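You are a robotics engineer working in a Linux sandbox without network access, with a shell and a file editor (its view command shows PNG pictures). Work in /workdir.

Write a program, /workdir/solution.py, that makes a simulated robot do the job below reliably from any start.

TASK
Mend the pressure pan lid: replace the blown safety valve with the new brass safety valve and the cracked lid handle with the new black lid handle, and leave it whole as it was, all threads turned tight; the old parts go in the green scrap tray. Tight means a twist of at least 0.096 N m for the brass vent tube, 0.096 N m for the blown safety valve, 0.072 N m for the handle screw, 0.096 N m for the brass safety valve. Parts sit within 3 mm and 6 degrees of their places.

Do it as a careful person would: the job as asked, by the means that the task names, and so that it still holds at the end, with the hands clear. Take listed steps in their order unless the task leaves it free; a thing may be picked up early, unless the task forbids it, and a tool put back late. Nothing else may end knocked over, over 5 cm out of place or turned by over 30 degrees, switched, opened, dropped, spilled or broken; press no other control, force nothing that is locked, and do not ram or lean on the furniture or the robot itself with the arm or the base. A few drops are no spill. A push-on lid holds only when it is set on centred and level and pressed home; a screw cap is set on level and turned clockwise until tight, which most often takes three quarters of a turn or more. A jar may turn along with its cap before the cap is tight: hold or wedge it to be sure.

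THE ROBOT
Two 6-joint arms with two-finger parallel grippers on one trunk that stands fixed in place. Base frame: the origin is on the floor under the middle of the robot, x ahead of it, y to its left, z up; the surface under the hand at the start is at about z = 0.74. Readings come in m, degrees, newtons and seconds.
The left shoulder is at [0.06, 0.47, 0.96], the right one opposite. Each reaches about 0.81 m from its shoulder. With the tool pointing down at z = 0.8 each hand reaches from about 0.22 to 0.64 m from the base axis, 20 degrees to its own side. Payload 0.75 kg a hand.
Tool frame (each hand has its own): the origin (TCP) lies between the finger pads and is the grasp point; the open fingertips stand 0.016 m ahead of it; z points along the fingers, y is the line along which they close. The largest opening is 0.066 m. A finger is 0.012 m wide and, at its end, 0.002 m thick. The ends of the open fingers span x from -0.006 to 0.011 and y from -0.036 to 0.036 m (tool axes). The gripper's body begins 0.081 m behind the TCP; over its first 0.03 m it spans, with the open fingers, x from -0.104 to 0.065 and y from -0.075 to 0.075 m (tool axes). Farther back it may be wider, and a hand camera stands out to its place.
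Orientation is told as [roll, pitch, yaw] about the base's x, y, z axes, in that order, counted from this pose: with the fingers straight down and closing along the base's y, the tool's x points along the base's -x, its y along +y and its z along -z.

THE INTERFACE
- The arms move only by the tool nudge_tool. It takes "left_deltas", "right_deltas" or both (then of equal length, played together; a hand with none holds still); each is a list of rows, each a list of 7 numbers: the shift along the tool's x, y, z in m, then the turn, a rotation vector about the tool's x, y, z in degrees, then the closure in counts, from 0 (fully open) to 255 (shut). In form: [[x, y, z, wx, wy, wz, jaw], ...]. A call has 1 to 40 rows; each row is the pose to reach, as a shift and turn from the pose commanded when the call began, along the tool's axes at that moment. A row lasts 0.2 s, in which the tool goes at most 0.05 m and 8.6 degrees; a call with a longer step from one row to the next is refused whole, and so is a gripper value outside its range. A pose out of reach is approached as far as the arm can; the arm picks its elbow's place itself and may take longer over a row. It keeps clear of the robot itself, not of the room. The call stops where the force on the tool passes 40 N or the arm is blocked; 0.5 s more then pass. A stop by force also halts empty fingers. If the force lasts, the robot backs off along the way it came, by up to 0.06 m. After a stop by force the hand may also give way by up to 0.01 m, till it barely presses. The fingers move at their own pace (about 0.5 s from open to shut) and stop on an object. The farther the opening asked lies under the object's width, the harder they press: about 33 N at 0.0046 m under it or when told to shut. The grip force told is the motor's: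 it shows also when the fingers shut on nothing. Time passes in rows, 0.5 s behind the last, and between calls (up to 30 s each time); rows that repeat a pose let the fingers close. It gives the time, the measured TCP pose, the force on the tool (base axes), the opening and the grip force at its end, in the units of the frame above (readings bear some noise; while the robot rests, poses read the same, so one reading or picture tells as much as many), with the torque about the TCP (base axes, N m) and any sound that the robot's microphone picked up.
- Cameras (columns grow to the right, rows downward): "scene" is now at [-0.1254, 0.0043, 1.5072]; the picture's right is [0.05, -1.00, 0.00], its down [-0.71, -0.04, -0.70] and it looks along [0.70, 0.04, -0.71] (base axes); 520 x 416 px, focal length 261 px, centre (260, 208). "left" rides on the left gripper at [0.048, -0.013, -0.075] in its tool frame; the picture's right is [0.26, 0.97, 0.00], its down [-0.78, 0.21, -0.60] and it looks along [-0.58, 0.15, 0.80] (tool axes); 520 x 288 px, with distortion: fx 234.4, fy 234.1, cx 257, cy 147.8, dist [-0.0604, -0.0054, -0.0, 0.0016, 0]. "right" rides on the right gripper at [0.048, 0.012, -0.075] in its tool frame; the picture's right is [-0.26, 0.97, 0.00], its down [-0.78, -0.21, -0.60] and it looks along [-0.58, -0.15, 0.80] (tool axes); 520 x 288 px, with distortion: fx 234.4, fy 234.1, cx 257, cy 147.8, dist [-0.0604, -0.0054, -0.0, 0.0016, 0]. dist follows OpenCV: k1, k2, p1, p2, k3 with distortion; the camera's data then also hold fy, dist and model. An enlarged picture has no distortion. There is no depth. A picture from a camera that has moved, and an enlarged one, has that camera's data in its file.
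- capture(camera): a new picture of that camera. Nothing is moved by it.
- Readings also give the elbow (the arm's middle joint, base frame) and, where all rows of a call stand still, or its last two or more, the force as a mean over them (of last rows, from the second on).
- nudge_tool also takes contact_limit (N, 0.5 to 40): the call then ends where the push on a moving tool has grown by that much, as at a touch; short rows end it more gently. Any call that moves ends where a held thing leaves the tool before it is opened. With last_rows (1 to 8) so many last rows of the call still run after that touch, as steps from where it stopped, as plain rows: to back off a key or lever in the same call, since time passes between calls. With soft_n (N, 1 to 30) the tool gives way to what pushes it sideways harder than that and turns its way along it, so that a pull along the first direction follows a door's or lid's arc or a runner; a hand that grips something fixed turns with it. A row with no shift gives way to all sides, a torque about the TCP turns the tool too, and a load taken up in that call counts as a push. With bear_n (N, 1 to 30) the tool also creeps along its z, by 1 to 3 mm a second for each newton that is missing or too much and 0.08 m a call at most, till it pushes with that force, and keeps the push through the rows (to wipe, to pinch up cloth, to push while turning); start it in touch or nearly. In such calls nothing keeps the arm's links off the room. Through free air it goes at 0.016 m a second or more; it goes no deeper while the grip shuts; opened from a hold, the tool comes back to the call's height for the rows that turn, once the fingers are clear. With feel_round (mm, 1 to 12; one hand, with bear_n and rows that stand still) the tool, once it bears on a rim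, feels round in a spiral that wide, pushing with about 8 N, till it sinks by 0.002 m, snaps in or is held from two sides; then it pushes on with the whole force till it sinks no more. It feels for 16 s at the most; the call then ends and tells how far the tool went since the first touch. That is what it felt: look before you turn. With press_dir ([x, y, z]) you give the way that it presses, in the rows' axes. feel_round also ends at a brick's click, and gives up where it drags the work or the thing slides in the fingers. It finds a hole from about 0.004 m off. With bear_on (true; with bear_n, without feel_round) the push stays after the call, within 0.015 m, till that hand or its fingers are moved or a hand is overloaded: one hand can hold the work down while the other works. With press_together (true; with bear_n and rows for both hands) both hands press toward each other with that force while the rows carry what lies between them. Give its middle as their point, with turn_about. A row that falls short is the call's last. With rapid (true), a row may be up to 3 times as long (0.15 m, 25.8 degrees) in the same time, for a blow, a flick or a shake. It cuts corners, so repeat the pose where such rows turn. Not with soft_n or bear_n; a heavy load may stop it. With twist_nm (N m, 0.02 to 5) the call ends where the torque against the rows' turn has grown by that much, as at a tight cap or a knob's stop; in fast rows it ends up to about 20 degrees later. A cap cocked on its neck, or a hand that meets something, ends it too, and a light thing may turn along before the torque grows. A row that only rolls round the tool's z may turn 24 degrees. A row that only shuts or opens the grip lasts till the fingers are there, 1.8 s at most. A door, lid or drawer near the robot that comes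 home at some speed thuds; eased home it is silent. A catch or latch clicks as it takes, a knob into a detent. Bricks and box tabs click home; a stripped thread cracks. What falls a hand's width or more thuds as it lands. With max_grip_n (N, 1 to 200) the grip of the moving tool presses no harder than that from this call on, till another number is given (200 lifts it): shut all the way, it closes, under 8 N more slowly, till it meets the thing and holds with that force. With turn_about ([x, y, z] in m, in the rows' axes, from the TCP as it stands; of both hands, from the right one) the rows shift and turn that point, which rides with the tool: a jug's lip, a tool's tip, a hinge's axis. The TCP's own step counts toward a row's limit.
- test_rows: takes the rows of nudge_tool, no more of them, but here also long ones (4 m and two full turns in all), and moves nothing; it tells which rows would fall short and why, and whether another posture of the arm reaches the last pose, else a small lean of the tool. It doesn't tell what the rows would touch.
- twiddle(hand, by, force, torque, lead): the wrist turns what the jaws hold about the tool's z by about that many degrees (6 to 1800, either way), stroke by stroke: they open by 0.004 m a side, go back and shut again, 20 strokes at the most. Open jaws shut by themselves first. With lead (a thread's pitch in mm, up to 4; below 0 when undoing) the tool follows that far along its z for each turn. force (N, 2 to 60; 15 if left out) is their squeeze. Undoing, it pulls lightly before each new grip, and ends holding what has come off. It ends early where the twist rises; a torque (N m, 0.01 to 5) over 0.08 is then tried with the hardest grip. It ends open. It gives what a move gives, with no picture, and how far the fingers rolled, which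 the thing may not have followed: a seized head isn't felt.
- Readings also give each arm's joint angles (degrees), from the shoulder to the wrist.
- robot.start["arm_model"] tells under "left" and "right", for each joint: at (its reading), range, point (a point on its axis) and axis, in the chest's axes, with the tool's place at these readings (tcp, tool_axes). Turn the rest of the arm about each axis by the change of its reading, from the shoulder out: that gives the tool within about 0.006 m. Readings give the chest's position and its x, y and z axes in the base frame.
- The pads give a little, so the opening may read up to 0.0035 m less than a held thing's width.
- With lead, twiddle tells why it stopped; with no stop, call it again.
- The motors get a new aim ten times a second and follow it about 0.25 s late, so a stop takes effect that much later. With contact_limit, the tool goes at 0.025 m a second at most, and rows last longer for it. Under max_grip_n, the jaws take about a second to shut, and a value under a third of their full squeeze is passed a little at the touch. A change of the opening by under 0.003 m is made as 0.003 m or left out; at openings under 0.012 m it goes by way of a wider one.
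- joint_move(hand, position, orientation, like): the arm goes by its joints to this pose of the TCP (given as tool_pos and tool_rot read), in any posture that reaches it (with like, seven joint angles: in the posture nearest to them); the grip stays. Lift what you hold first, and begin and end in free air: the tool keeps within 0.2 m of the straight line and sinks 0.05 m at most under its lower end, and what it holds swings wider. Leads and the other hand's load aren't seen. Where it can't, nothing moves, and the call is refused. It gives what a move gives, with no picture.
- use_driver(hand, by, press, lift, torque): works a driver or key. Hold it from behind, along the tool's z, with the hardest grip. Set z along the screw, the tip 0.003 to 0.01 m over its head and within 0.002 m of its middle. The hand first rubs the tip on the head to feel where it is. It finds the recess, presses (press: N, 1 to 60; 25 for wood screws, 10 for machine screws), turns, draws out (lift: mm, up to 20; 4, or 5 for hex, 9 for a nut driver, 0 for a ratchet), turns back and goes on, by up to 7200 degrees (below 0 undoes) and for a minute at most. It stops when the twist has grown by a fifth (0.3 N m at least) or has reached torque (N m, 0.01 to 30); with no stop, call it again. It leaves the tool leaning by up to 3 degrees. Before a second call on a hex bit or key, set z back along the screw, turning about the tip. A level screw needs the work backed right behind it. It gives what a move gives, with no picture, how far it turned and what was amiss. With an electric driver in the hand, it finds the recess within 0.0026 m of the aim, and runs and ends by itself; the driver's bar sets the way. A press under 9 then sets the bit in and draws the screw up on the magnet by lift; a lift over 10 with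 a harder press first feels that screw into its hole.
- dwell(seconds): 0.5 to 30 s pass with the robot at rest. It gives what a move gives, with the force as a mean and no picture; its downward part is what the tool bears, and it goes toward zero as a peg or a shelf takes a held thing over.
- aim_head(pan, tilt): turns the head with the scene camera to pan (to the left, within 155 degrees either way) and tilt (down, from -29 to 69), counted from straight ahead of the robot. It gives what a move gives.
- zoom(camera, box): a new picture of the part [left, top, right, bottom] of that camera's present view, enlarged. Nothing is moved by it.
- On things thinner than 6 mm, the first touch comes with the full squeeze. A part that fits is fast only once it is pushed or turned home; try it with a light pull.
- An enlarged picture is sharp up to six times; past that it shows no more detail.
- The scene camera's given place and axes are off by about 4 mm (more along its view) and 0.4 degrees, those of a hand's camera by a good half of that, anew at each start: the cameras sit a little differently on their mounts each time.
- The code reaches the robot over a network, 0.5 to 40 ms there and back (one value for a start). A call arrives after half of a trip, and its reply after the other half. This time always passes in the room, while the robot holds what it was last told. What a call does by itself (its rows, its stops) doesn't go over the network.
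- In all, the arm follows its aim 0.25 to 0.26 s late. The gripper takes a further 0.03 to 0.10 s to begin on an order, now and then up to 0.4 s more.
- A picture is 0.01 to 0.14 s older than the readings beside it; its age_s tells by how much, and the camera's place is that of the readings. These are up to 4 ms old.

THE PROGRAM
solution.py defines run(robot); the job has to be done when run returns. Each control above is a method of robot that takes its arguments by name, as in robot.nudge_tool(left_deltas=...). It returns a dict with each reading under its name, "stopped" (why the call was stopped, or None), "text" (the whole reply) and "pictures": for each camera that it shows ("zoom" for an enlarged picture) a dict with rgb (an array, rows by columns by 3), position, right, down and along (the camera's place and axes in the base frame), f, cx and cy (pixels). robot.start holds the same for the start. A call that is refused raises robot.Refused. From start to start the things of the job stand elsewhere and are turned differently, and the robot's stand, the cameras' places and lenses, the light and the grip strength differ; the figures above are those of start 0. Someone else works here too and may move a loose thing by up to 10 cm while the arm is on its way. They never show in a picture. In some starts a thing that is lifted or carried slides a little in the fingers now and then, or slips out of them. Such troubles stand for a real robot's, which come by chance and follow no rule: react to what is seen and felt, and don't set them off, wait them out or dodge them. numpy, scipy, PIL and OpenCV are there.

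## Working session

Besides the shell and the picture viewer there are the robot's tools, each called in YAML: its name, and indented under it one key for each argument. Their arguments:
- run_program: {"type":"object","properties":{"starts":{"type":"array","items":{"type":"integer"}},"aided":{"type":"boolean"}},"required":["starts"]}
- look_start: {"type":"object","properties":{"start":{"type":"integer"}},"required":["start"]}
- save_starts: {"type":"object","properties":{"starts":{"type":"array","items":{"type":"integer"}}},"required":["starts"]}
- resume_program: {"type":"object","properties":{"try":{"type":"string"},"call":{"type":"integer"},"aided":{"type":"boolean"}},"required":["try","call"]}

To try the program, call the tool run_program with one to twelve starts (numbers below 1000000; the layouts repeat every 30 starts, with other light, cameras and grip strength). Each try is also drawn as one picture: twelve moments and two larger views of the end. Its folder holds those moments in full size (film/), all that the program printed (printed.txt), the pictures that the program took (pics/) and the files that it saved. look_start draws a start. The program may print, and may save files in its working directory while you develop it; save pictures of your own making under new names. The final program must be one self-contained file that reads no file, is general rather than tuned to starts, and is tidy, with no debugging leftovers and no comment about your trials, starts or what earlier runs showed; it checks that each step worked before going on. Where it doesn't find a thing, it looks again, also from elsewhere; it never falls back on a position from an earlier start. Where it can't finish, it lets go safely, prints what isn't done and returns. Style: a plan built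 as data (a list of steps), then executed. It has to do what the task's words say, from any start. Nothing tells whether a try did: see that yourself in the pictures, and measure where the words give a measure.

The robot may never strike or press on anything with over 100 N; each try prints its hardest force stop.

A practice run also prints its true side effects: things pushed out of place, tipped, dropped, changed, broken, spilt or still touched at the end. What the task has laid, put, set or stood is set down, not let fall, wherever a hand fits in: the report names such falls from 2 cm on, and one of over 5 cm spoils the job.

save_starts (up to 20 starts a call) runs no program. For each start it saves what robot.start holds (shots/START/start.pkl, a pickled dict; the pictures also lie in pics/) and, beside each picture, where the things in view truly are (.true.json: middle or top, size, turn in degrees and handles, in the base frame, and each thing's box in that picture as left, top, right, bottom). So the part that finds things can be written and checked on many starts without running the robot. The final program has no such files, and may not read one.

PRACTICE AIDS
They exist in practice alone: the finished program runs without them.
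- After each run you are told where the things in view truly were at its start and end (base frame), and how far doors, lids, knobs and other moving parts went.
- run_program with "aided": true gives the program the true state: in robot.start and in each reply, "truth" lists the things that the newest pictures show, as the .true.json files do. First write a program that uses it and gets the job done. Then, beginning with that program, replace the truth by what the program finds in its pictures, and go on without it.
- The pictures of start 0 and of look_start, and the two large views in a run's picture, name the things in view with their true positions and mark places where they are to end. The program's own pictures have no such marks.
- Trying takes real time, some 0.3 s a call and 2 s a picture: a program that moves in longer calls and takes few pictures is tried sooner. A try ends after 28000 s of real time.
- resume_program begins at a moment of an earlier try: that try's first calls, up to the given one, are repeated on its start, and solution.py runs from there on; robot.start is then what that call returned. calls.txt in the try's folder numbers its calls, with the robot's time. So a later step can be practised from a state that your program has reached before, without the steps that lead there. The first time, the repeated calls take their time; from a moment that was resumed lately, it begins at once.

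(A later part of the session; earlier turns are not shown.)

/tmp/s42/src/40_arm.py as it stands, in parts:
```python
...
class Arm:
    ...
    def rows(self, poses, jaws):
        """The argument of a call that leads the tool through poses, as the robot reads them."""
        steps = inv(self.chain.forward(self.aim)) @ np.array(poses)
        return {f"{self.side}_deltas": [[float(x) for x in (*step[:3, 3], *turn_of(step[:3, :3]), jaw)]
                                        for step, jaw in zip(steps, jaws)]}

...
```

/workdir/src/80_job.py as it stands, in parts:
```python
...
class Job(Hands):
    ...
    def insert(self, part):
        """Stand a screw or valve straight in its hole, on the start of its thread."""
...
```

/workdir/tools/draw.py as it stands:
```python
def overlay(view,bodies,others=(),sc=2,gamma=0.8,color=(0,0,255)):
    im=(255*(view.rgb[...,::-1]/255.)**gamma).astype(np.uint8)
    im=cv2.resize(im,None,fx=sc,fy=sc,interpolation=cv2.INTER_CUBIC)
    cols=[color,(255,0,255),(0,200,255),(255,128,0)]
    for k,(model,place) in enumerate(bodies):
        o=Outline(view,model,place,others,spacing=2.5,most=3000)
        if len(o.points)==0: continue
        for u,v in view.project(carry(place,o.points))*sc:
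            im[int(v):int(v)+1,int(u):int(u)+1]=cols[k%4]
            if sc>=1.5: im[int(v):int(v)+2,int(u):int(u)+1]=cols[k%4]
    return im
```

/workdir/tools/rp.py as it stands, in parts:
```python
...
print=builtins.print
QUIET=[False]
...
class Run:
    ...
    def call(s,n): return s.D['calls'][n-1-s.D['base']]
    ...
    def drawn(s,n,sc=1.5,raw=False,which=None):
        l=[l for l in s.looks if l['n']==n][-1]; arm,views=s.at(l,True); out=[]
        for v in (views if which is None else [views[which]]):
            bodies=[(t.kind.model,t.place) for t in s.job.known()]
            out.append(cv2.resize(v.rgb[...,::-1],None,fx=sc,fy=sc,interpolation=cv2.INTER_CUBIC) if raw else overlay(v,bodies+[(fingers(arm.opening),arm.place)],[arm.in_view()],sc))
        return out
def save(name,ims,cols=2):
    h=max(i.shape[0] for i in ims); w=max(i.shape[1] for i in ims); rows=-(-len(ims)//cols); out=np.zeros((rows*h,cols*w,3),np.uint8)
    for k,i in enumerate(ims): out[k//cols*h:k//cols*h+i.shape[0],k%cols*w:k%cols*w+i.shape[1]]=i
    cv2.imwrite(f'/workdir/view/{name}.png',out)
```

```bash
cd /workdir; for s in 108 201; do echo == $s; grep -n '>>>\|ROLL\|ROOM\|TAKE\|PUT\|TIPP\|SEARCH\|FOUND\|STOPPED\|REFUSED\|SOUND\|STEP' runs/043_start$s/log.txt | cut -c1-190 | head -40; done
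```

```text
== 108
1:#0 STEP survey real 0
16:#27 SEARCH new valve [([403.0, 527.0, 749.0], 90)]
17:#28 SOUND ['heard: thud']
31:#47 FOUND new valve None [400.9 528.1 751.9] t89
32:#47 STEP see real 155
36:#50 >>> Setback see the new handle is not where it was
37:#50 STEP see real 168
38:#50 SEARCH new handle [([445.0, 383.0, 760.0], 8)]
59:#73 FOUND new handle repair tray [442.7 384.8 758.4] t9
63:#76 STEP tip real 314
64:#76  TAKE left new handle cost 2.9 lean 7 open 44 tip [176.5   0.   34.9] q [15. 34. 96. -5. 55. -0.]
78:#98 TIPPING from 12.907589074001692
80:#100 SEARCH new handle [([386.0, 563.0, 755.0], 90)]
84:#104 FOUND new handle None [384.9 564.8 755.5] t90
85:#104 >>> lies [-0. 10. -0.] TRUE 386 563 755 y169 t90 383
86:#104 STEP stand real 383
87:#104   ROOM left [[430.0, 255.0, 0], [415.0, 555.0, 180]]
90:#107  TAKE left new handle cost 0.0 lean 1 open 30 tip [109.   -5.5  44. ] q [-16.  27. 114.   1.  38. -26.]
101:#124  PUT left new handle None [558.9 526.  754.8] 180 cost 0.1 lean 1 open 29 q [-14.  31. 108.   1.  41. -15.]
113:#140  ROLL left cost 12.2 from [ 0.1 10.   0.4] to [2.  3.4 9.2] TRUE 415 554 755 y178 t90
114:#140  TAKE left new handle cost 12.2 lean 28 open 29 tip [240.5  -2.1   9.5] q [-33.  25. 129.  32.  48.  32.]
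132:#174  ROLLED [2.1 0.8 9.7] TRUE 417 542 751 y177 t18
133:#174 >>> STOOD TRUE 417 542 751 y177 t18 557
134:#174 STEP see real 557
137:#177 STEP tip real 560
138:#177  TAKE left new handle cost 1.0 lean 8 open 44 tip [108.3   0.   38.9] q [-15.  33. 104.  11.  46. -23.]
150:#196 TIPPING from 28.010097565154602
152:#198 SEARCH new handle [([448.0, 577.0, 755.0], 90)]
156:#201 FOUND new handle None [451.9 583.4 762.2] t99
157:#201 >>> lies [  1. -10.  -2.] TRUE 448 577 755 y-162 t90 669
158:#201 STEP stand real 669
159:#201   ROOM left [[520.0, 210.0, 150], [385.0, 555.0, 0]]
162:#204  TAKE left new handle cost 1.5 lean 10 open 30 tip [108.3   5.1  44. ] q [-10.  37.  99. -13.  44.  18.]
173:#225  PUT left new handle None [659.1 163.2 754.8] 150 cost 0.9 lean 13 open 29 q [30. 50. 73.  6. 46. -4.]
177:#234 >>> Setback stand the left hand does not get to its place
178:#234 STEP stand real 793
182:#237  PUT left new handle None [657.3  98.8 754.8] 135 cost 1.0 lean 19 open 29 q [ 31.  52.  71.  12.  42. -23.]
186:#245  PUT left new handle None [633.9 284.  754.8] -180 cost 1.2 lean 19 open 29 q [ 29.  41.  94. -11.  29.  37.]
187:#245 REFUSED nudge_tool row 1 steps farther than a row can; nothing moved
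214:    T=spot.place(c.seat)@inv(thing.seat); P(' PUT',arm.side,thing.name,ref(spot.holder),c.seat[:3,3]*1e3,round(yaw_of(c.seat)),'cost %.1f'%c.cost,'lean',lean(T),'open',round(c.opening*1e
== 201
1:#0 STEP survey real 0
16:#27 SEARCH new valve [([502.0, 316.0, 749.0], 180)]
30:#44 FOUND new valve None [497.6 316.5 749.8] t179
31:#44 STEP see real 134
35:#47 STEP tip real 145
36:#47  TAKE left new handle cost 0.2 lean 8 open 44 tip [114.3   0.   38.2] q [ -7.  30. 100.  -3.  56.  -9.]
50:#73 TIPPING from 14.003775997081025
52:#75 SEARCH new handle [([536.0, 604.0, 755.0], 90)]
56:#78 FOUND new handle None [534.2 602.8 755. ] t89
57:#78 STEP flip real 238
58:#78 >>> lies [  0. -10.   0.] TRUE 536 604 755 y12 t90 239
59:#78 STEP stand real 239
60:#78   ROOM left [[475.0, 600.0, 0], [520.0, 600.0, -180]]
63:#81  TAKE left new handle cost 0.0 lean 1 open 30 tip [115.    5.5  44. ] q [-18.  38.  92.  -1.  47.  -7.]
74:#101  PUT left new handle None [331.1 571.  754.8] 0 cost 0.3 lean 4 open 30 q [-18.  32. 106.  -6.  41. -16.]
86:#114  ROLL left cost 12.9 from [  0.2 -10.    0.3] to [ 2.  -3.4  9.2] TRUE 480 602 755 y2 t90
87:#114  TAKE left new handle cost 12.9 lean 28 open 29 tip [240.5   3.8   7.3] q [-23.  57.  59.  27.  75.  57.]
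103:#145 >>> Setback stand the new handle is not where it was
104:#145 STEP stand real 391
108:#148 SEARCH new handle [([478.0, 651.0, 766.0], 178)]
120:#163 FOUND new handle None [472.9 652.3 761.9] t175
121:#163  ROLL left cost 15.0 from [ -0.5  -0.6 -10. ] to [-0.6 -9.6 -2.9] TRUE 478 651 766 y5 t178
124:#166  TAKE left new handle cost 15.0 lean 22 open 29 tip [240.5   1.8  13.7] q [-27.  61.  44.  19.  85.  63.]
137:#188 SOUND ['heard: thud']
141:#193 >>> Setback stand the new handle is not where it was
142:#193 STEP stand real 541
146:#196 SEARCH new handle [([415.0, 773.0, 15.0], 90)]
217:#270 >>> halted; real 1358
```

```bash
cd /workdir; sed -n 160,187p runs/043_start108/log.txt | cut -c1-220; echo; sed -n 86,104p runs/043_start201/log.txt | cut -c1-220;  sed -n 121,142p runs/043_start201/log.txt | cut -c1-220
```

```text
#202    travel l 1 to [488.3 576.7 817.2] miss [-0.7  1.  -1.4  0.3  0.6 -0.1]
#204   refit l new handle 0.69 n362 w0 moved [ 1.  -2.   0.5 -0.9  0.3 -1. ] on None [579.2 656.9 757.6] y-160 t98 TRUE 448 577 755 y-162 t90
#204  TAKE left new handle cost 1.5 lean 10 open 30 tip [108.3   5.1  44. ] q [-10.  37.  99. -13.  44.  18.]
#205    travel l 1 to [490.9 580.3 806.1] miss [-0.7  0.8 -0.9  0.1  0.2 -0.1]
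#207   refit l new handle 0.79 n436 w0 moved [-0.9  1.  -0.  -1.1 -0.1  0.7] on None [577.3 659.  756.2] y-159 t97 TRUE 448 577 755 y-162 t90
#208     settle 0 [ 0.7  0.2 -0.9 -0.3  0.   0.2]
#210   refit l new handle 0.71 n488 w0 moved [1.2 0.7 1.4 0.1 1.9 0.5] on None [577.6 660.5 754.8] y-159 t98 TRUE 448 577 755 y-162 t90
#212     line_up 2 [ -0.4  -0.3 -28.1  -0.6   2.7  -0.2]
#213     plumb off 1.5 F [-3.4 -1.2  6.3]
#220     line_up 7 [-1.  -0.6 -4.  -0.3  2.4  0.1]
#222     sink 2 left 3.4 xyz [491.9 582.6 757.6] F [-3.4 -1.7  6.6]
#223     grip l 0.0 13.7 32.5
#225   refit l new handle 0.66 n284 w0 moved [ 0.5  1.6 -1.1 -3.5  3.1 -0.7] on left [-104.3   48.1   33.8] y-1 t102 TRUE 447 577 781 y-160 t97
#225  PUT left new handle None [659.1 163.2 754.8] 150 cost 0.9 lean 13 open 29 q [30. 50. 73.  6. 46. -4.]
#227    travel l 2 to [544.4 135.3 787.4] miss [ -1.8 -13.1   3.6  -1.8  -0.1   0.7]
#228   refit l new handle 0.64 n290 w0 moved [ 0.4 -0.2 -0.5 -0.5  1.5  0.7] on left [-103.9   46.9   35.6] y0 t92 TRUE 517 183 773 y147 t87
#229    travel l 1 to [544.2 176.4 774.1] miss [ 5.8  9.1 -0.8  0.8 -0.8 -1.6]
#234 >>> Setback stand the left hand does not get to its place
#234 STEP stand real 793
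#235     bear 0 xyz [553.  172.6 773.8] F [ 1.1 -2.3 -4. ]
#236     plumb off 3.9 F [ 8.6 -5.  -5.8]
#237   refit l new handle 0.63 n290 w0 moved [ 0.1 -0.5 -1.1  1.3  4.5 -2.2] on left [-99.6  49.8  44.1] y-2 t88 TRUE 525 207 779 y150 t85
#237  PUT left new handle None [657.3  98.8 754.8] 135 cost 1.0 lean 19 open 29 q [ 31.  52.  71.  12.  42. -23.]
#238    travel l 1 to [576.2 164.7 786.6] miss [-0.8 -4.  -0.6 -0.6  0.   0.3]
#239   refit l new handle 0.68 n229 w0 moved [-0.9  0.1 -0.9 -0.3  0.4  0.1] on left [-100.4   49.9   43.7] y-2 t90 TRUE 556 210 775 y134 t86
#240    travel l 1 to [550.  141.3 772.5] miss [ -8.7  -6.  -11.5  -0.1   1.3   0.9]
#245  PUT left new handle None [633.9 284.  754.8] -180 cost 1.2 lean 19 open 29 q [ 29.  41.  94. -11.  29.  37.]
#245 REFUSED nudge_tool row 1 steps farther than a row can; nothing moved

#114  ROLL left cost 12.9 from [  0.2 -10.    0.3] to [ 2.  -3.4  9.2] TRUE 480 602 755 y2 t90
#114  TAKE left new handle cost 12.9 lean 28 open 29 tip [240.5   3.8   7.3] q [-23.  57.  59.  27.  75.  57.]
#117    travel l 3 to [574.9 578.2 804.9] miss [ 3.2  0.4  2.7  0.1 -0.1  0.1]
#119   refit l new handle 0.93 n71 w0 moved [-1.5  1.5 -0.2 -0.4  0.3  1.4] on None [334.  573.  753.1] y0 t88 TRUE 480 602 755 y2 t90
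#123     settle 3 [-1.  -0.6 -1.   0.1  0.3 -0.3]
#125   refit l new handle 0.89 n80 w0 moved [-0.6  1.  -0.4 -0.6  0.5 -0.5] on None [332.9 575.1 754.2] y0 t89 TRUE 480 602 755 y2 t90
#126     line_up 1 [  0.5   0.4 -26.7  -0.1   0.6  -0.1]
#127     plumb off 1.2 F [-1.4 -0.2  3.1]
#130     line_up 3 [-2.3 -1.  -5.8 -0.5  1.3  0.2]
#132     sink 2 left 1.3 xyz [575.8 581.4 753.3] F [-8.6 -4.3  2.9]
#133     grip l 0.0 15.1 33.3
#134     plumb off -1.7 F [ 0.1 -0.5 -5. ]
#137     settle 2 [-0.6 -0.1  0.1 -0.2  0.3  0.1]
#139     sink 2 left 3.1 xyz [577.3 582.5 757.8] F [-5.   0.1  6.7]
#140     grip l 0.0293 29.0 0.1
#143    travel l 2 to [443.9 591.5 820. ] miss [-2.4  0.2 -2.8 -0.2  0.5  0.4]
#145   refit l new handle 0.26 n435 w1 moved [-0.  0. -0.  0.  0.  0.] on None [345.6 602.4 688.8] y-6 t12 TRUE 478 651 766 y5 t178
#145 >>> Setback stand the new handle is not where it was
#145 STEP stand real 391
#163  ROLL left cost 15.0 from [ -0.5  -0.6 -10. ] to [-0.6 -9.6 -2.9] TRUE 478 651 766 y5 t178
#164    travel l 1 to [440.1 651.1 804.2] miss [-1.  -2.4 -0.2 -0.1  0.4 -0.5]
#166   refit l new handle 0.92 n532 w0 moved [ 5.  -1.8  2.8 -2.8 -1.  -0.7] on None [335.  642.7 799. ] y3 t177 TRUE 478 651 766 y5 t178
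#166  TAKE left new handle cost 15.0 lean 22 open 29 tip [240.5   1.8  13.7] q [-27.  61.  44.  19.  85.  63.]
#167    travel l 1 to [574.6 654.6 821.3] miss [-1.   0.   1.2 -0.1  0.  -0.1]
#169   refit l new handle 0.91 n482 w0 moved [-2.4  3.3  0.   0.  -0.1  0.4] on None [332.6 645.2 798.8] y3 t178 TRUE 478 651 766 y5 t178
#174     settle 4 [ 0.1 -0.6  0.2  0.3 -0.4 -0. ]
#176   refit l new handle 0.89 n438 w0 moved [-0.6 -0.   0.1  0.2 -0.1 -0. ] on None [331.9 645.1 798.7] y3 t178 TRUE 478 651 766 y5 t178
#177     line_up 1 [ -0.2  -0.  -19.3   0.7  -0.6  -0. ]
#178     plumb off -0.2 F [-13.7  -5.7   0.7]
#179     line_up 1 [-0.8  0.  -1.8  0.8 -0.6 -0.2]
#180     sink 1 left -3.2 xyz [570.9 657.8 774.1] F [-12.1  -5.8   1.8]
#181     grip l 0.0 15.1 33.1
#182     plumb off -4.9 F [ 5.   2.3 -5.1]
#185     settle 2 [ 0.5 -0.9 -0.5 -0.3 -0.  -0.2]
#187     sink 2 left 0.6 xyz [567.9 667.1 765.4] F [-2.1 -0.5  1.3]
#188 SOUND ['heard: thud']
#188     grip l 0.0293 29.3 0.0
#191    travel l 2 to [436.7 684.1 815.1] miss [ 1.5  0.3 -1.9  0.2 -0.2  0.2]
#193   refit l new handle 0.44 n280 w1 moved [ 0. -0.  0.  0.  0.  0.] on None [328.7 627.7 754.8] y4 t89 TRUE 415 773 15 y-10 t90
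#193 >>> Setback stand the new handle is not where it was
#193 STEP stand real 541
```

```bash
cd /workdir; for s in 23 91 202 205 209 212; do echo == $s; grep '>>>\|ROLL\|ROOM\|TAKE\|PUT\|TIPP\|SEARCH\|FOUND\|STOPPED\|REFUSED\|SOUND' runs/043_start$s/log.txt | grep -v "new valve" | cut -c1-150 | head -34; done
```

```text
== 23
#50  TAKE left new handle cost 0.5 lean 8 open 44 tip [114.3   0.   38.2] q [-6. 39. 83.  2. 67. -6.]
#78 TIPPING from 14.307973541691442
#80 SEARCH new handle [([387.0, 164.0, 755.0], 90)]
#85 FOUND new handle None [398.  169.8 756.1] t90
#85  ROLL left cost 10.7 from [ -0.1 -10.   -0.1] to [-1.7 -6.2 -7.7] TRUE 387 164 755 y101 t90
#85  TAKE left new handle cost 10.7 lean 29 open 29 tip [240.5   3.8   7.7] q [22. 44. 87. 19. 76. 24.]
#111  ROLLED [ -0.    0.2 -10. ] TRUE 375 161 766 y104 t178
#111 >>> lies [ -0.   0. -10.] TRUE 375 161 766 y104 t178 317
#111  ROLL left cost 12.0 from [ -0.    0.2 -10. ] to [-0.6 -9.6 -2.9] TRUE 375 161 766 y104 t178
#111  TAKE left new handle cost 12.0 lean 31 open 29 tip [240.5  -2.3  13.8] q [ 50.  19. 131. -59.  32. -62.]
#146  ROLLED [ -0.1 -10.    0.1] TRUE 359 157 755 y104 t90
#146  ROLL left cost 20.8 from [ -0.1 -10.    0.1] to [ 2.  -3.4  9.2] TRUE 359 157 755 y104 t90
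#146  TAKE left new handle cost 20.8 lean 44 open 29 tip [240.5  -3.2   2.6] q [ 55.  29. 133. -88.  41. 152.]
#174  ROLLED [ 2.4 -0.2  9.7] TRUE 372 156 748 y105 t13
#174 >>> STOOD TRUE 372 156 748 y105 t13 438
#177  TAKE left new handle cost 0.4 lean 4 open 44 tip [113.5   0.   37.9] q [ 44.  39.  91.   7.  49. 146.]
#198 TIPPING from 15.000093411357218
#200 SEARCH new handle [([515.0, 623.0, 755.0], 90)]
#203 FOUND new handle None [524.  633.5 757.2] t89
#203 >>> lies [  0. -10.   0.] TRUE 515 623 755 y18 t90 583
#203   ROOM right [[505.0, -315.0, -180], [565.0, -330.0, -180]]
#206 >>> Setback stand no hand finds a way to take the new handle there
#209 SEARCH new handle [([515.0, 623.0, 755.0], 90)]
#221 FOUND new handle None [522.3 634.7 760.8] t90
#221   ROOM right [[505.0, -315.0, -180], [565.0, -330.0, -180]]
#224 >>> Setback stand no hand finds a way to take the new handle there
#227 SEARCH new handle [([515.0, 623.0, 755.0], 90)]
#268 >>> halted; real 1356
== 91
#48  TAKE left new handle cost 5.1 lean 17 open 44 tip [176.5   0.   34.9] q [-1. 44. 77. 10. 76.  5.]
#67 TIPPING from 13.940720438350262
#69 SEARCH new handle [([444.0, 516.0, 755.0], 90)]
#73 FOUND new handle None [446.1 532.2 755.3] t88
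#73 >>> lies [ 0. 10.  0.] TRUE 444 516 755 y166 t90 246
#73   ROOM left [[475.0, 555.0, 0], [370.0, 90.0, 90]]
#76  TAKE left new handle cost 0.9 lean 7 open 30 tip [114.3  -5.8  44. ] q [-11.  30. 109.  11.  34. 152.]
#91  PUT left new handle None [331.1 584.  754.8] 0 cost 1.5 lean 9 open 30 q [-13.  33. 104.  12.  52. -14.]
#107  ROLL left cost 11.1 from [ 0.2 10.   0.1] to [2.  3.4 9.2] TRUE 472 539 755 y0 t90
#107  TAKE left new handle cost 11.1 lean 37 open 29 tip [240.5  -0.    1.8] q [  1.  50.  77. -36.  62. 116.]
#136 >>> Setback stand the new handle is not where it was
#139 SEARCH new handle [([471.0, 529.0, 755.0], 90)]
#154 FOUND new handle None [473.  546.5 754.3] t94
#154  ROLL left cost 12.1 from [-0.2 10.  -0.7] to [2.  3.4 9.2] TRUE 471 529 755 y-2 t90
#157  TAKE left new handle cost 12.1 lean 32 open 29 tip [240.5  -3.8   7.3] q [  2.  48.  78. -31.  59. -68.]
#187  ROLLED [1.8 0.7 9.8] TRUE 469 541 748 y-6 t13
#187 >>> STOOD TRUE 469 541 748 y-6 t13 565
#190  TAKE left new handle cost 4.3 lean 5 open 44 tip [108.3   0.   38.9] q [-13.  27. 115.   1.  36. 168.]
#221 TIPPING from 15.241817647755894
#223 SEARCH new handle [([440.0, 514.0, 755.0], 90)]
#238 FOUND new handle None [447.1 530.8 759.9] t90
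#238  ROLL left cost 8.5 from [ 0. 10. -0.] to [-1.7  6.2 -7.7] TRUE 440 514 755 y168 t90
#241  TAKE left new handle cost 8.5 lean 28 open 29 tip [240.5  -1.4  12.4] q [  6.  22. 142. -64.  28. 151.]
#276  ROLLED [ -0.1   0.6 -10. ] TRUE 439 527 766 y173 t178
#276 >>> lies [ -0.   1. -10.] TRUE 439 527 766 y173 t178 821
#279   ROOM left [[520.0, 240.0, 180], [460.0, 240.0, 180]]
#282  TAKE left new handle cost 0.4 lean 4 open 44 tip [109.    0.   49.5] q [ -8.  37. 100.   2.  45. -11.]
#361  PUT left new handle None [602.6 240.  800.3] 180 cost 0.2 lean 5 open 45 q [27. 49. 75.  6. 63. 29.]
#371 >>> Setback stand the left hand does not get to its place
#374  PUT left new handle None [587.6 540.  800.3] 180 cost 0.3 lean 7 open 45 q [-9. 40. 94.  5. 55. -7.]
#384  PUT left new handle None [355.    7.4 800.3] 90 cost 0.6 lean 7 open 45 q [ 52.  44.  86.   1.  57. -33.]
#406 SEARCH new handle [([544.0, 225.0, 788.0], 171)]
#428 FOUND new handle None [571.9 246.  756.2] t12
#428 >>> STOOD TRUE 551 227 787 y85 t171 1302
== 202
#53  TAKE left new handle cost 0.2 lean 8 open 44 tip [114.3   0.   38.2] q [-13.  33.  95.  -4.  60. -14.]
#73 TIPPING from 16.177596214501765
#75 SEARCH new handle [([512.0, 300.0, 755.0], 90)]
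#78 FOUND new handle None [518.9 298.7 754.8] t86
#78 >>> lies [  0. -10.   1.] TRUE 512 300 755 y-32 t90 413
#78   ROOM left [[475.0, 345.0, 0], [565.0, 300.0, 150], [445.0, 360.0, -180], [505.0, 315.0, 150]]
#81  TAKE left new handle cost 0.0 lean 1 open 30 tip [115.    5.5  44. ] q [ 19.  38.  92.  -2.  51. -16.]
#102  PUT left new handle None [331.1 316.  754.8] 0 cost 0.4 lean 4 open 30 q [ 18.  31. 107.  -6.  45.  21.]
#115  ROLL left cost 12.7 from [  0.1 -10.    0. ] to [ 2.  -3.4  9.2] TRUE 469 347 755 y2 t90
#115  TAKE left new handle cost 12.7 lean 45 open 29 tip [240.5  -3.2   2.6] q [   0.   52.   76.   51.   65. -120.]
#150  ROLLED [ 2.4 -0.2  9.7] TRUE 466 330 748 y-1 t13
#150 >>> STOOD TRUE 466 330 748 y-1 t13 593
#153  TAKE left new handle cost 4.3 lean 7 open 44 tip [171.3   0.   35.9] q [  19.   33.   99.   -1.   42. -166.]
#178 TIPPING from 30.816331628834014
#180 SEARCH new handle [([402.0, 57.0, 755.0], 41)]
#199 FOUND new handle None [409.   55.9 754.6] t42
#199 >>> lies [1. 7. 7.] TRUE 402 57 755 y129 t41 794
#199 >>> STOOD TRUE 402 57 755 y129 t41 794
#203 >>> lies [2. 6. 7.] TRUE 402 57 755 y129 t41 827
#203 >>> STOOD TRUE 402 57 755 y129 t41 827
#208 >>> lies [1. 6. 7.] TRUE 402 57 755 y129 t41 885
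#208 >>> STOOD TRUE 402 57 755 y129 t41 885
#213 >>> lies [1. 6. 7.] TRUE 402 57 755 y129 t41 944
#213 >>> STOOD TRUE 402 57 755 y129 t41 944
#218 >>> lies [1. 6. 7.] TRUE 402 57 755 y129 t41 998
#218 >>> STOOD TRUE 402 57 755 y129 t41 998
#223 >>> lies [1. 6. 7.] TRUE 402 57 755 y129 t41 1046
#223 >>> STOOD TRUE 402 57 755 y129 t41 1046
#228 >>> lies [1. 6. 7.] TRUE 402 57 755 y129 t41 1092
#228 >>> STOOD TRUE 402 57 755 y129 t41 1092
#233 >>> lies [1. 6. 7.] TRUE 402 57 755 y129 t41 1140
#233 >>> STOOD TRUE 402 57 755 y129 t41 1140
#233 >>> halted; real 1140
== 205
#51  TAKE left new handle cost 4.7 lean 9 open 44 tip [136.3   0.   35.9] q [-15.  36.  89.  -0.  65. 168.]
#69 TIPPING from 22.490992133783692
#71 SEARCH new handle [([538.0, 363.0, 755.0], 90)]
#74 FOUND new handle None [547.8 365.4 756.3] t90
#74  ROLL left cost 8.4 from [-0.1 10.  -0.1] to [-1.7  6.2 -7.7] TRUE 538 363 755 y167 t90
#74  TAKE left new handle cost 8.4 lean 22 open 29 tip [240.5  -6.4  12.4] q [ 26.  34. 105. -26.  52. 126.]
#109  ROLLED [ -0.5  -0.  -10. ] TRUE 543 369 766 y167 t178
#109 >>> lies [ -1.  -0. -10.] TRUE 543 369 766 y167 t178 351
#109  ROLL left cost 10.2 from [ -0.5  -0.  -10. ] to [-0.6 -9.6 -2.9] TRUE 543 369 766 y167 t178
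#109  TAKE left new handle cost 10.2 lean 38 open 29 tip [240.5   8.2  10. ] q [ 28.  34. 105. -41.  62. 138.]
#141  ROLLED [  0.1 -10.    0. ] TRUE 539 351 755 y168 t90
#141  ROLL left cost 11.3 from [  0.1 -10.    0. ] to [ 2.  -3.4  9.2] TRUE 539 351 755 y168 t90
#141  TAKE left new handle cost 11.3 lean 37 open 29 tip [240.5   0.    1.8] q [ 28.  38. 102. -38.  63. 137.]
#170  ROLLED [2.  0.  9.8] TRUE 538 358 748 y170 t13
#170 >>> STOOD TRUE 538 358 748 y170 t13 466
#173  TAKE left new handle cost 1.6 lean 3 open 44 tip [136.3   0.   35.9] q [12. 47. 73.  3. 65.  5.]
#200 TIPPING from 27.12431737588239
#202 SEARCH new handle [([521.0, 663.0, 756.0], 55)]
#222 FOUND new handle None [520.5 657.3 763.2] t178
#222 >>> lies [ -0.   0. -10.] TRUE 521 663 756 y-19 t55 684
#222   ROOM left [[565.0, 330.0, 150], [400.0, 60.0, 120], [505.0, 660.0, 180], [565.0, 660.0, 180]]
#225 >>> Setback stand the new handle is not where it was
#228 SEARCH new handle [([521.0, 663.0, 756.0], 55)]
#278 FOUND new handle None [525.1 670.3 761.1] t57
#278   ROOM left [[460.0, 375.0, 0]]
#281  TAKE left new handle cost 11.4 lean 7 open 29 tip [240.5  -0.    1.8] q [-20.  59.  50.   5.  66.  53.]
#295 >>> halted; real 1350
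== 209
#54  TAKE left new handle cost 1.3 lean 15 open 44 tip [113.5   0.   37.9] q [ -2.  29. 104.  -1.  64.   9.]
#75 TIPPING from 25.488469295360193
#77 SEARCH new handle [([483.0, 259.0, 759.0], 81)]
#81 FOUND new handle None [491.1 251.  758.8] t91
#81 >>> lies [ 0. 10. -0.] TRUE 483 259 759 y159 t81 285
#86   ROOM right [[505.0, -360.0, 180], [400.0, -360.0, 180], [385.0, -375.0, 0]]
#89  TAKE left new handle cost 0.9 lean 2 open 30 tip [109.   -5.5  44. ] q [25. 49. 71. -3. 65.  8.]
#111  PUT left new handle None [339.  128.9 754.8] -90 cost 1.6 lean 2 open 29 q [ 63.  47.  75.  -4.  62. 155.]
#138  TAKE right new handle cost 1.4 lean 6 open 30 tip [109.   -5.5  44. ] q [ 66.  50.  69.  -6.  58. -18.]
#155  PUT right new handle None [ 648.9 -389.   754.8] 180 cost 0.9 lean 5 open 29 q [13. 43. 84.  4. 52.  9.]
#176  ROLL right cost 11.3 from [-0.2 10.   0.1] to [2.  3.4 9.2] TRUE 500 -361 755 y179 t90
#176  TAKE right new handle cost 11.3 lean 29 open 29 tip [240.5  -3.8   7.3] q [ 29.  35. 109. -33.  57. -39.]
#211  ROLLED [1.5 0.1 9.9] TRUE 504 -385 748 y-180 t13
#211 >>> STOOD TRUE 504 -385 748 y-180 t13 631
#213 >>> Setback see a place is out of the left arm's reach
#213 >>> Setback see a place is out of the left arm's reach
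#213 >>> Setback see a place is out of the left arm's reach
#213 >>> Setback see a place is out of the left arm's reach
#213 >>> halted; real 637
== 212
#47  TAKE left new handle cost 4.1 lean 23 open 44 tip [175.7   0.   34.8] q [-1. 45. 76.  2. 82. -4.]
#69 TIPPING from 15.906468493501858
#71 SEARCH new handle [([499.0, 546.0, 753.0], 25)]
#87 FOUND new handle None [503.1 560.5 753.9] t8
#87 >>> lies [ 1. -0. 10.] TRUE 499 546 753 y162 t25 326
#87 >>> STOOD TRUE 499 546 753 y162 t25 326
#90  TAKE left new handle cost 0.6 lean 4 open 44 tip [135.7   0.   36.5] q [-10.  34.  98.  -1.  44. -27.]
#109 >>> Setback tip the new handle is not where it was
#112 SEARCH new handle [([499.0, 544.0, 748.0], 13)]
#116 FOUND new handle None [497.2 551.6 750.7] t14
#116  TAKE left new handle cost 0.5 lean 0 open 44 tip [170.7   0.   36.5] q [-12.  30. 104.   3.  45. -23.]
#137 TIPPING from 10.12677512815463
#139 SEARCH new handle [([511.0, 547.0, 755.0], 90)]
#154 FOUND new handle None [514.5 557.6 757.1] t91
#154 >>> lies [ 0. 10. -0.] TRUE 511 547 755 y167 t90 535
#170   ROOM left [[325.0, 120.0, 90], [415.0, 255.0, 0]]
#173  TAKE left new handle cost 0.2 lean 3 open 30 tip [109.   -5.5  44. ] q [-12.  43.  83.   5.  53. -27.]
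#193  PUT left new handle None [296.  -23.9 754.8] 90 cost 0.7 lean 3 open 29 q [ 55.  40.  92.   0.  47. -34.]
#215  ROLL left cost 18.1 from [ 0.5 10.   0.2] to [2.  3.4 9.2] TRUE 320 120 755 y90 t90
#215  TAKE left new handle cost 18.1 lean 29 open 29 tip [240.5  -2.1   9.5] q [37. 39. 97. 18. 71. 28.]
#247  ROLLED [ 1.4 -1.1  9.8] TRUE 306 115 748 y87 t13
#247 >>> STOOD TRUE 306 115 748 y87 t13 715
#250  TAKE left new handle cost 1.3 lean 7 open 44 tip [114.3   0.   38.2] q [ 60.  38.  94.  -5.  47. 151.]
#276 TIPPING from 14.053915003092833
#278 SEARCH new handle [([505.0, 585.0, 755.0], 90)]
#330 FOUND new handle None [503.9 596.4 756.2] t88
#330  ROLL left cost 18.7 from [ -0.  -10.    0.3] to [-1.7 -6.2 -7.7] TRUE 505 585 755 y-2 t90
#333  TAKE left new handle cost 18.7 lean 45 open 29 tip [240.5   4.3  13.5] q [  5.  57.  68. -47.  67. 117.]
#360  ROLLED [ -0.4  -0.2 -10. ] TRUE 508 588 766 y-8 t178
#360 >>> lies [ -0.  -0. -10.] TRUE 508 588 766 y-8 t178 1336
#361 >>> halted; real 1353
```

```bash
cd /workdir; cat > /tmp/w/c1.py <<'EOF'
import sys; sys.path.insert(0,'tools')
from rp import *
R=Run(sys.argv[1]); a,b=int(sys.argv[2]),int(sys.argv[3]); side=sys.argv[4] if len(sys.argv)>4 else 'left'
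for n in range(a,b+1):
    c=R.call(n); r=c['reply']; rows=c['args'].get(side+'_deltas')
    print(n,c['control'],len(rows) if rows else '',(np.array(rows[-1][:3])*1e3).round() if rows else '',np.array(r.get(side+'_tool_pos',[0]))*1e3,np.array(r.get(side+'_tool_rot',[0])),'F',r.get(side+'_wrist_force'),[(t['name'][:8],(np.array(t['centre'])*1e3).round().tolist(),t['yaw']) for t in r.get('truth') or [] if t['name'] in('repair tray','black lid handle','pressure pan lid') and 'centre' in t])
EOF
python3 /tmp/w/c1.py 043_start108 222 234 | cut -c1-260; echo; python3 /tmp/w/c1.py 043_start91 359 372 | cut -c1-260; sed -n '/^#282  TAKE/,/^#374  PUT/p' runs/043_start91/log.txt | cut -c1-170 | awk 'NR<8 || NR>36'
```

```text
222 nudge_tool 4 [-0. -0.  0.] [488.3 577.8 758. ] [ 7.7 -2.6 20.2] F [-3.4, -1.7, 6.6] [('pressure', [398.0, 109.0, 760.0], -106.0), ('black li', [448.0, 577.0, 755.0], -162.0), ('repair t', [455.0, 404.0, 760.0], -85.0)]
223 nudge_tool 2 [0. 0. 0.] [488.5 576.8 757.6] [ 7.7 -2.5 20.1] F [-3.7, -1.6, 8.2] [('pressure', [398.0, 109.0, 760.0], -106.0), ('black li', [447.0, 578.0, 758.0], -161.0), ('repair t', [455.0, 404.0, 760.0], -85.0)]
224 nudge_tool 11 [ -7.   3. -38.] [488.5 577.1 781.2] [ 7.7 -2.8 21. ] F [6.1, 1.7, -6.3] [('pressure', [398.0, 109.0, 760.0], -106.0), ('black li', [447.0, 577.0, 781.0], -160.0), ('repair t', [455.0, 404.0, 760.0], -85.0)]
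225 zoom   [0.] [0] F None [('pressure', [398.0, 109.0, 760.0], -106.0), ('black li', [447.0, 577.0, 781.0], -160.0), ('repair t', [455.0, 404.0, 760.0], -85.0)]
226 nudge_tool 1 [-2.  1. -9.] [486.4 576.6 786.9] [ 7.7 -2.3 21.3] F [0.9, 0.1, -7.0] [('pressure', [398.0, 109.0, 760.0], -106.0), ('black li', [445.0, 577.0, 787.0], -160.0), ('repair t', [455.0, 404.0, 760.0], -85.0)]
227 nudge_tool 23 [ 119. -424.  -46.] [540.4 150.9 780. ] [ -3.1 -10.4 -30.6] F [-8.9, 7.2, 3.3] [('pressure', [388.0, 69.0, 760.0], -101.0), ('black li', [517.0, 184.0, 773.0], 147.0), ('repair t', [473.0, 279.0, 760.0], -99.0)]
228 zoom   [0.] [0] F None [('pressure', [387.0, 69.0, 760.0], -101.0), ('black li', [517.0, 183.0, 773.0], 147.0), ('repair t', [473.0, 279.0, 760.0], -99.0)]
229 nudge_tool 2 [16. 30. -6.] [532.4 170.9 771.7] [ -6.3 -12.4 -26.9] F [10.3, -7.0, -2.6] [('pressure', [387.0, 69.0, 760.0], -101.0), ('black li', [507.0, 202.0, 765.0], 151.0), ('repair t', [471.0, 283.0, 760.0], -100.0)]
230 nudge_tool 4 [10.  9. 25.] [537.9 173.  768.9] [ -6.2 -13.8 -27.7] F [-7.9, 3.1, 18.2] [('pressure', [387.0, 69.0, 760.0], -101.0), ('black li', [512.0, 203.0, 763.0], 152.0), ('repair t', [471.0, 283.0, 760.0], -100.0)]
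231 nudge_tool 4 [-9.  2. -7.] [540.4 172.1 769.1] [ -5.6 -14.7 -28.7] F [-5.9, 0.8, 11.4] [('pressure', [387.0, 69.0, 760.0], -101.0), ('black li', [515.0, 202.0, 763.0], 152.0), ('repair t', [471.0, 283.0, 760.0], -100.0)]
232 nudge_tool 3 [-3.  2. -4.] [543.3 172.6 771. ] [ -4.9 -15.1 -30.8] F [-8.1, 2.8, 6.9] [('pressure', [387.0, 69.0, 760.0], -101.0), ('black li', [519.0, 204.0, 765.0], 150.0), ('repair t', [475.0, 288.0, 760.0], -102.0)]
233 nudge_tool 4 [2. 1. 2.] [545.6 174.9 770.4] [ -5.  -14.8 -29.5] F [-6.4, 1.9, 7.3] [('pressure', [387.0, 69.0, 760.0], -101.0), ('black li', [521.0, 206.0, 765.0], 151.0), ('repair t', [476.0, 288.0, 760.0], -102.0)]
234 nudge_tool 3 [ 4. -1.  2.] [546.2 176.2 769.9] [ -4.8 -14.7 -29. ] F [2.4, -1.6, 9.1] [('pressure', [387.0, 69.0, 760.0], -101.0), ('black li', [521.0, 207.0, 764.0], 151.0), ('repair t', [476.0, 288.0, 760.0], -102.0)]

359 nudge_tool 2 [0. 0. 0.] [482.  526.8 756.3] [2.2 3.4 0. ] F [-6.6, -2.5, 17.6] [('pressure', [484.0, 82.0, 760.0], -119.0), ('black li', [440.0, 530.0, 766.0], 174.0), ('repair t', [479.0, 378.0, 760.0], -84.0)]
360 nudge_tool 11 [ -6.  -4. -45.] [483.1 525.6 779.4] [2.  2.9 0.9] F [6.5, 1.5, -5.7] [('pressure', [484.0, 82.0, 760.0], -119.0), ('black li', [441.0, 528.0, 788.0], 175.0), ('repair t', [479.0, 378.0, 760.0], -84.0)]
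361 zoom   [0.] [0] F None [('pressure', [484.0, 82.0, 760.0], -119.0), ('black li', [441.0, 528.0, 788.0], 175.0), ('repair t', [479.0, 378.0, 760.0], -84.0)]
362 nudge_tool 3 [ -2.   0. -24.] [481.4 524.8 800.7] [1.7 3.5 0.4] F [0.0, -1.2, -6.0] [('pressure', [484.0, 82.0, 760.0], -119.0), ('black li', [439.0, 528.0, 810.0], 175.0), ('repair t', [479.0, 378.0, 760.0], -84.0)]
363 nudge_tool 14 [ -20. -266.    3.] [507.3 262.  798.7] [-0.9  8.8  3. ] F [-9.3, 3.7, 0.9] [('pressure', [484.0, 82.0, 760.0], -119.0), ('black li', [465.0, 263.0, 806.0], 179.0), ('repair t', [479.0, 378.0, 760.0], -84.0)]
364 nudge_tool 2 [-4.  2. 23.] [508.  261.7 778.1] [-1.   9.   3.6] F [-5.9, 3.1, 0.9] [('pressure', [484.0, 82.0, 760.0], -119.0), ('black li', [465.0, 263.0, 785.0], 180.0), ('repair t', [479.0, 378.0, 760.0], -84.0)]
365 zoom   [0.] [0] F None [('pressure', [484.0, 82.0, 760.0], -119.0), ('black li', [465.0, 263.0, 785.0], 180.0), ('repair t', [479.0, 378.0, 760.0], -84.0)]
366 nudge_tool 3 [ 23. -31.  20.] [489.5 228.6 764.2] [-2.4  9.8  4.2] F [1.7, -1.3, 1.5] [('pressure', [484.0, 82.0, 760.0], -119.0), ('black li', [446.0, 229.0, 771.0], -180.0), ('repair t', [479.0, 378.0, 760.0], -84.0)]
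367 nudge_tool 3 [-1.  1. 15.] [490.1 227.6 760.2] [-2.8  9.5  4.3] F [1.5, 1.4, 19.4] [('pressure', [484.0, 82.0, 760.0], -119.0), ('black li', [445.0, 227.0, 766.0], 180.0), ('repair t', [479.0, 378.0, 760.0], -84.0)]
368 nudge_tool 3 [ -9.  -6. -13.] [494.2 225.5 760.5] [-3.6  8.5  4. ] F [-8.4, 4.4, 7.5] [('pressure', [484.0, 82.0, 760.0], -119.0), ('black li', [450.0, 225.0, 766.0], 180.0), ('repair t', [479.0, 378.0, 760.0], -84.0)]
369 nudge_tool 3 [1. 0. 0.] [495.4 225.1 760.7] [-3.7  8.3  3.9] F [-5.6, 1.5, 3.2] [('pressure', [484.0, 82.0, 760.0], -119.0), ('black li', [451.0, 225.0, 766.0], 180.0), ('repair t', [479.0, 378.0, 760.0], -84.0)]
370 nudge_tool 3 [3. 2. 5.] [495.  225.5 760.5] [-3.6  8.5  3.9] F [0.0, 0.9, 8.3] [('pressure', [484.0, 82.0, 760.0], -119.0), ('black li', [450.0, 225.0, 766.0], 180.0), ('repair t', [479.0, 378.0, 760.0], -84.0)]
371 nudge_tool 3 [ 1.  1. -1.] [494.6 225.7 760.3] [-3.5  8.6  3.9] F [2.6, -1.0, 8.5] [('pressure', [484.0, 82.0, 760.0], -119.0), ('black li', [450.0, 225.0, 766.0], 180.0), ('repair t', [479.0, 378.0, 760.0], -84.0)]
372 nudge_tool 3 [ -7.  -7. -22.] [495.8 225.1 762.3] [-3.7  8.4  3.8] F [-2.9, 1.6, -3.1] [('pressure', [484.0, 82.0, 760.0], -119.0), ('black li', [451.0, 225.0, 767.0], 180.0), ('repair t', [479.0, 378.0, 760.0], -84.0)]
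#282  TAKE left new handle cost 0.4 lean 4 open 44 tip [109.    0.   49.5] q [ -8.  37. 100.   2.  45. -11.]
#283    travel l 1 to [489.1 541.9 797.4] miss [ 2.1 -0.4  1.8  0.3 -0.6 -0.1]
#285   refit l new handle 0.58 n322 w0 moved [ 0.3  1.6 -0.9 -0.5 -0.3  0.8] on None [597.8 530.6 796.4] y174 t176 TRUE 439 527 766 y173 t178
#288     settle 2 [-0.5  0.6 -0.  -0.2  0.2 -0.1]
#290   refit l new handle 0.60 n353 w1 moved [-2.4  0.7  3.8  4.   2.8  1.2] on None [597.9 530.7 793.7] y175 t172 TRUE 439 527 766 y173 t178
#291     settle 1 [ 0.4 -0.9  0.2 -0.1  0.5 -0.3]
#293   refit l new handle 0.59 n345 w0 moved [ 0.5  0.4 -1.2  0.5 -0.6 -0.2] on None [597.8 530.3 793.7] y175 t172 TRUE 439 527 766 y173 t178
#366    travel l 1 to [501.5 238.6 767.9] miss [-1.  -0.5  2.4 -0.3  0.1 -0.2]
#371 >>> Setback stand the left hand does not get to its place
#371 STEP stand real 1018
#372     bear 0 xyz [509.  235.  763.6] F [-2.6  1.3 -3.2]
#373     plumb off 0.1 F [ 0.8 -0.8 -6.4]
#374   refit l new handle 0.80 n237 w0 moved [ 0.5 -0.7 -2.  -0.5 -1.7 -0.1] on left [-93.7   0.1 -52. ] y0 t174 TRUE 451 225 780 y180 t178
#374  PUT left new handle None [587.6 540.  800.3] 180 cost 0.3 lean 7 open 45 q [-9. 40. 94.  5. 55. -7.]
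```

```bash
cd /workdir; cat > /tmp/w/c2.py <<'EOF'
import sys; sys.path.insert(0,'tools')
from rp import *
QUIET[0]=True
ims=[]
for a in sys.argv[1:]:
    name,ns=a.split(':'); R=Run(name)
    for n in ns.split(','): ims+=R.drawn(int(n),1.0,which=0)
save('pv',ims,3)
EOF
python3 /tmp/w/c2.py 043_start108:204,225,228 043_start91:361,363,374 043_start201:125,145,166
```

```text
Traceback (most recent call last):
  File "/tmp/w/c2.py", line 7, in <module>
    for n in ns.split(','): ims+=R.drawn(int(n),1.0,which=0)
                                 ~~~~~~~^^^^^^^^^^^^^^^^^^^^
  File "/workdir/tools/rp.py", line 26, in drawn
    l=[l for l in s.looks if l['n']==n][-1]; arm,views=s.at(l,True); out=[]
      ~~~~~~~~~~~~~~~~~~~~~~~~~~~~~~~~~^^^^
IndexError: list index out of range
```

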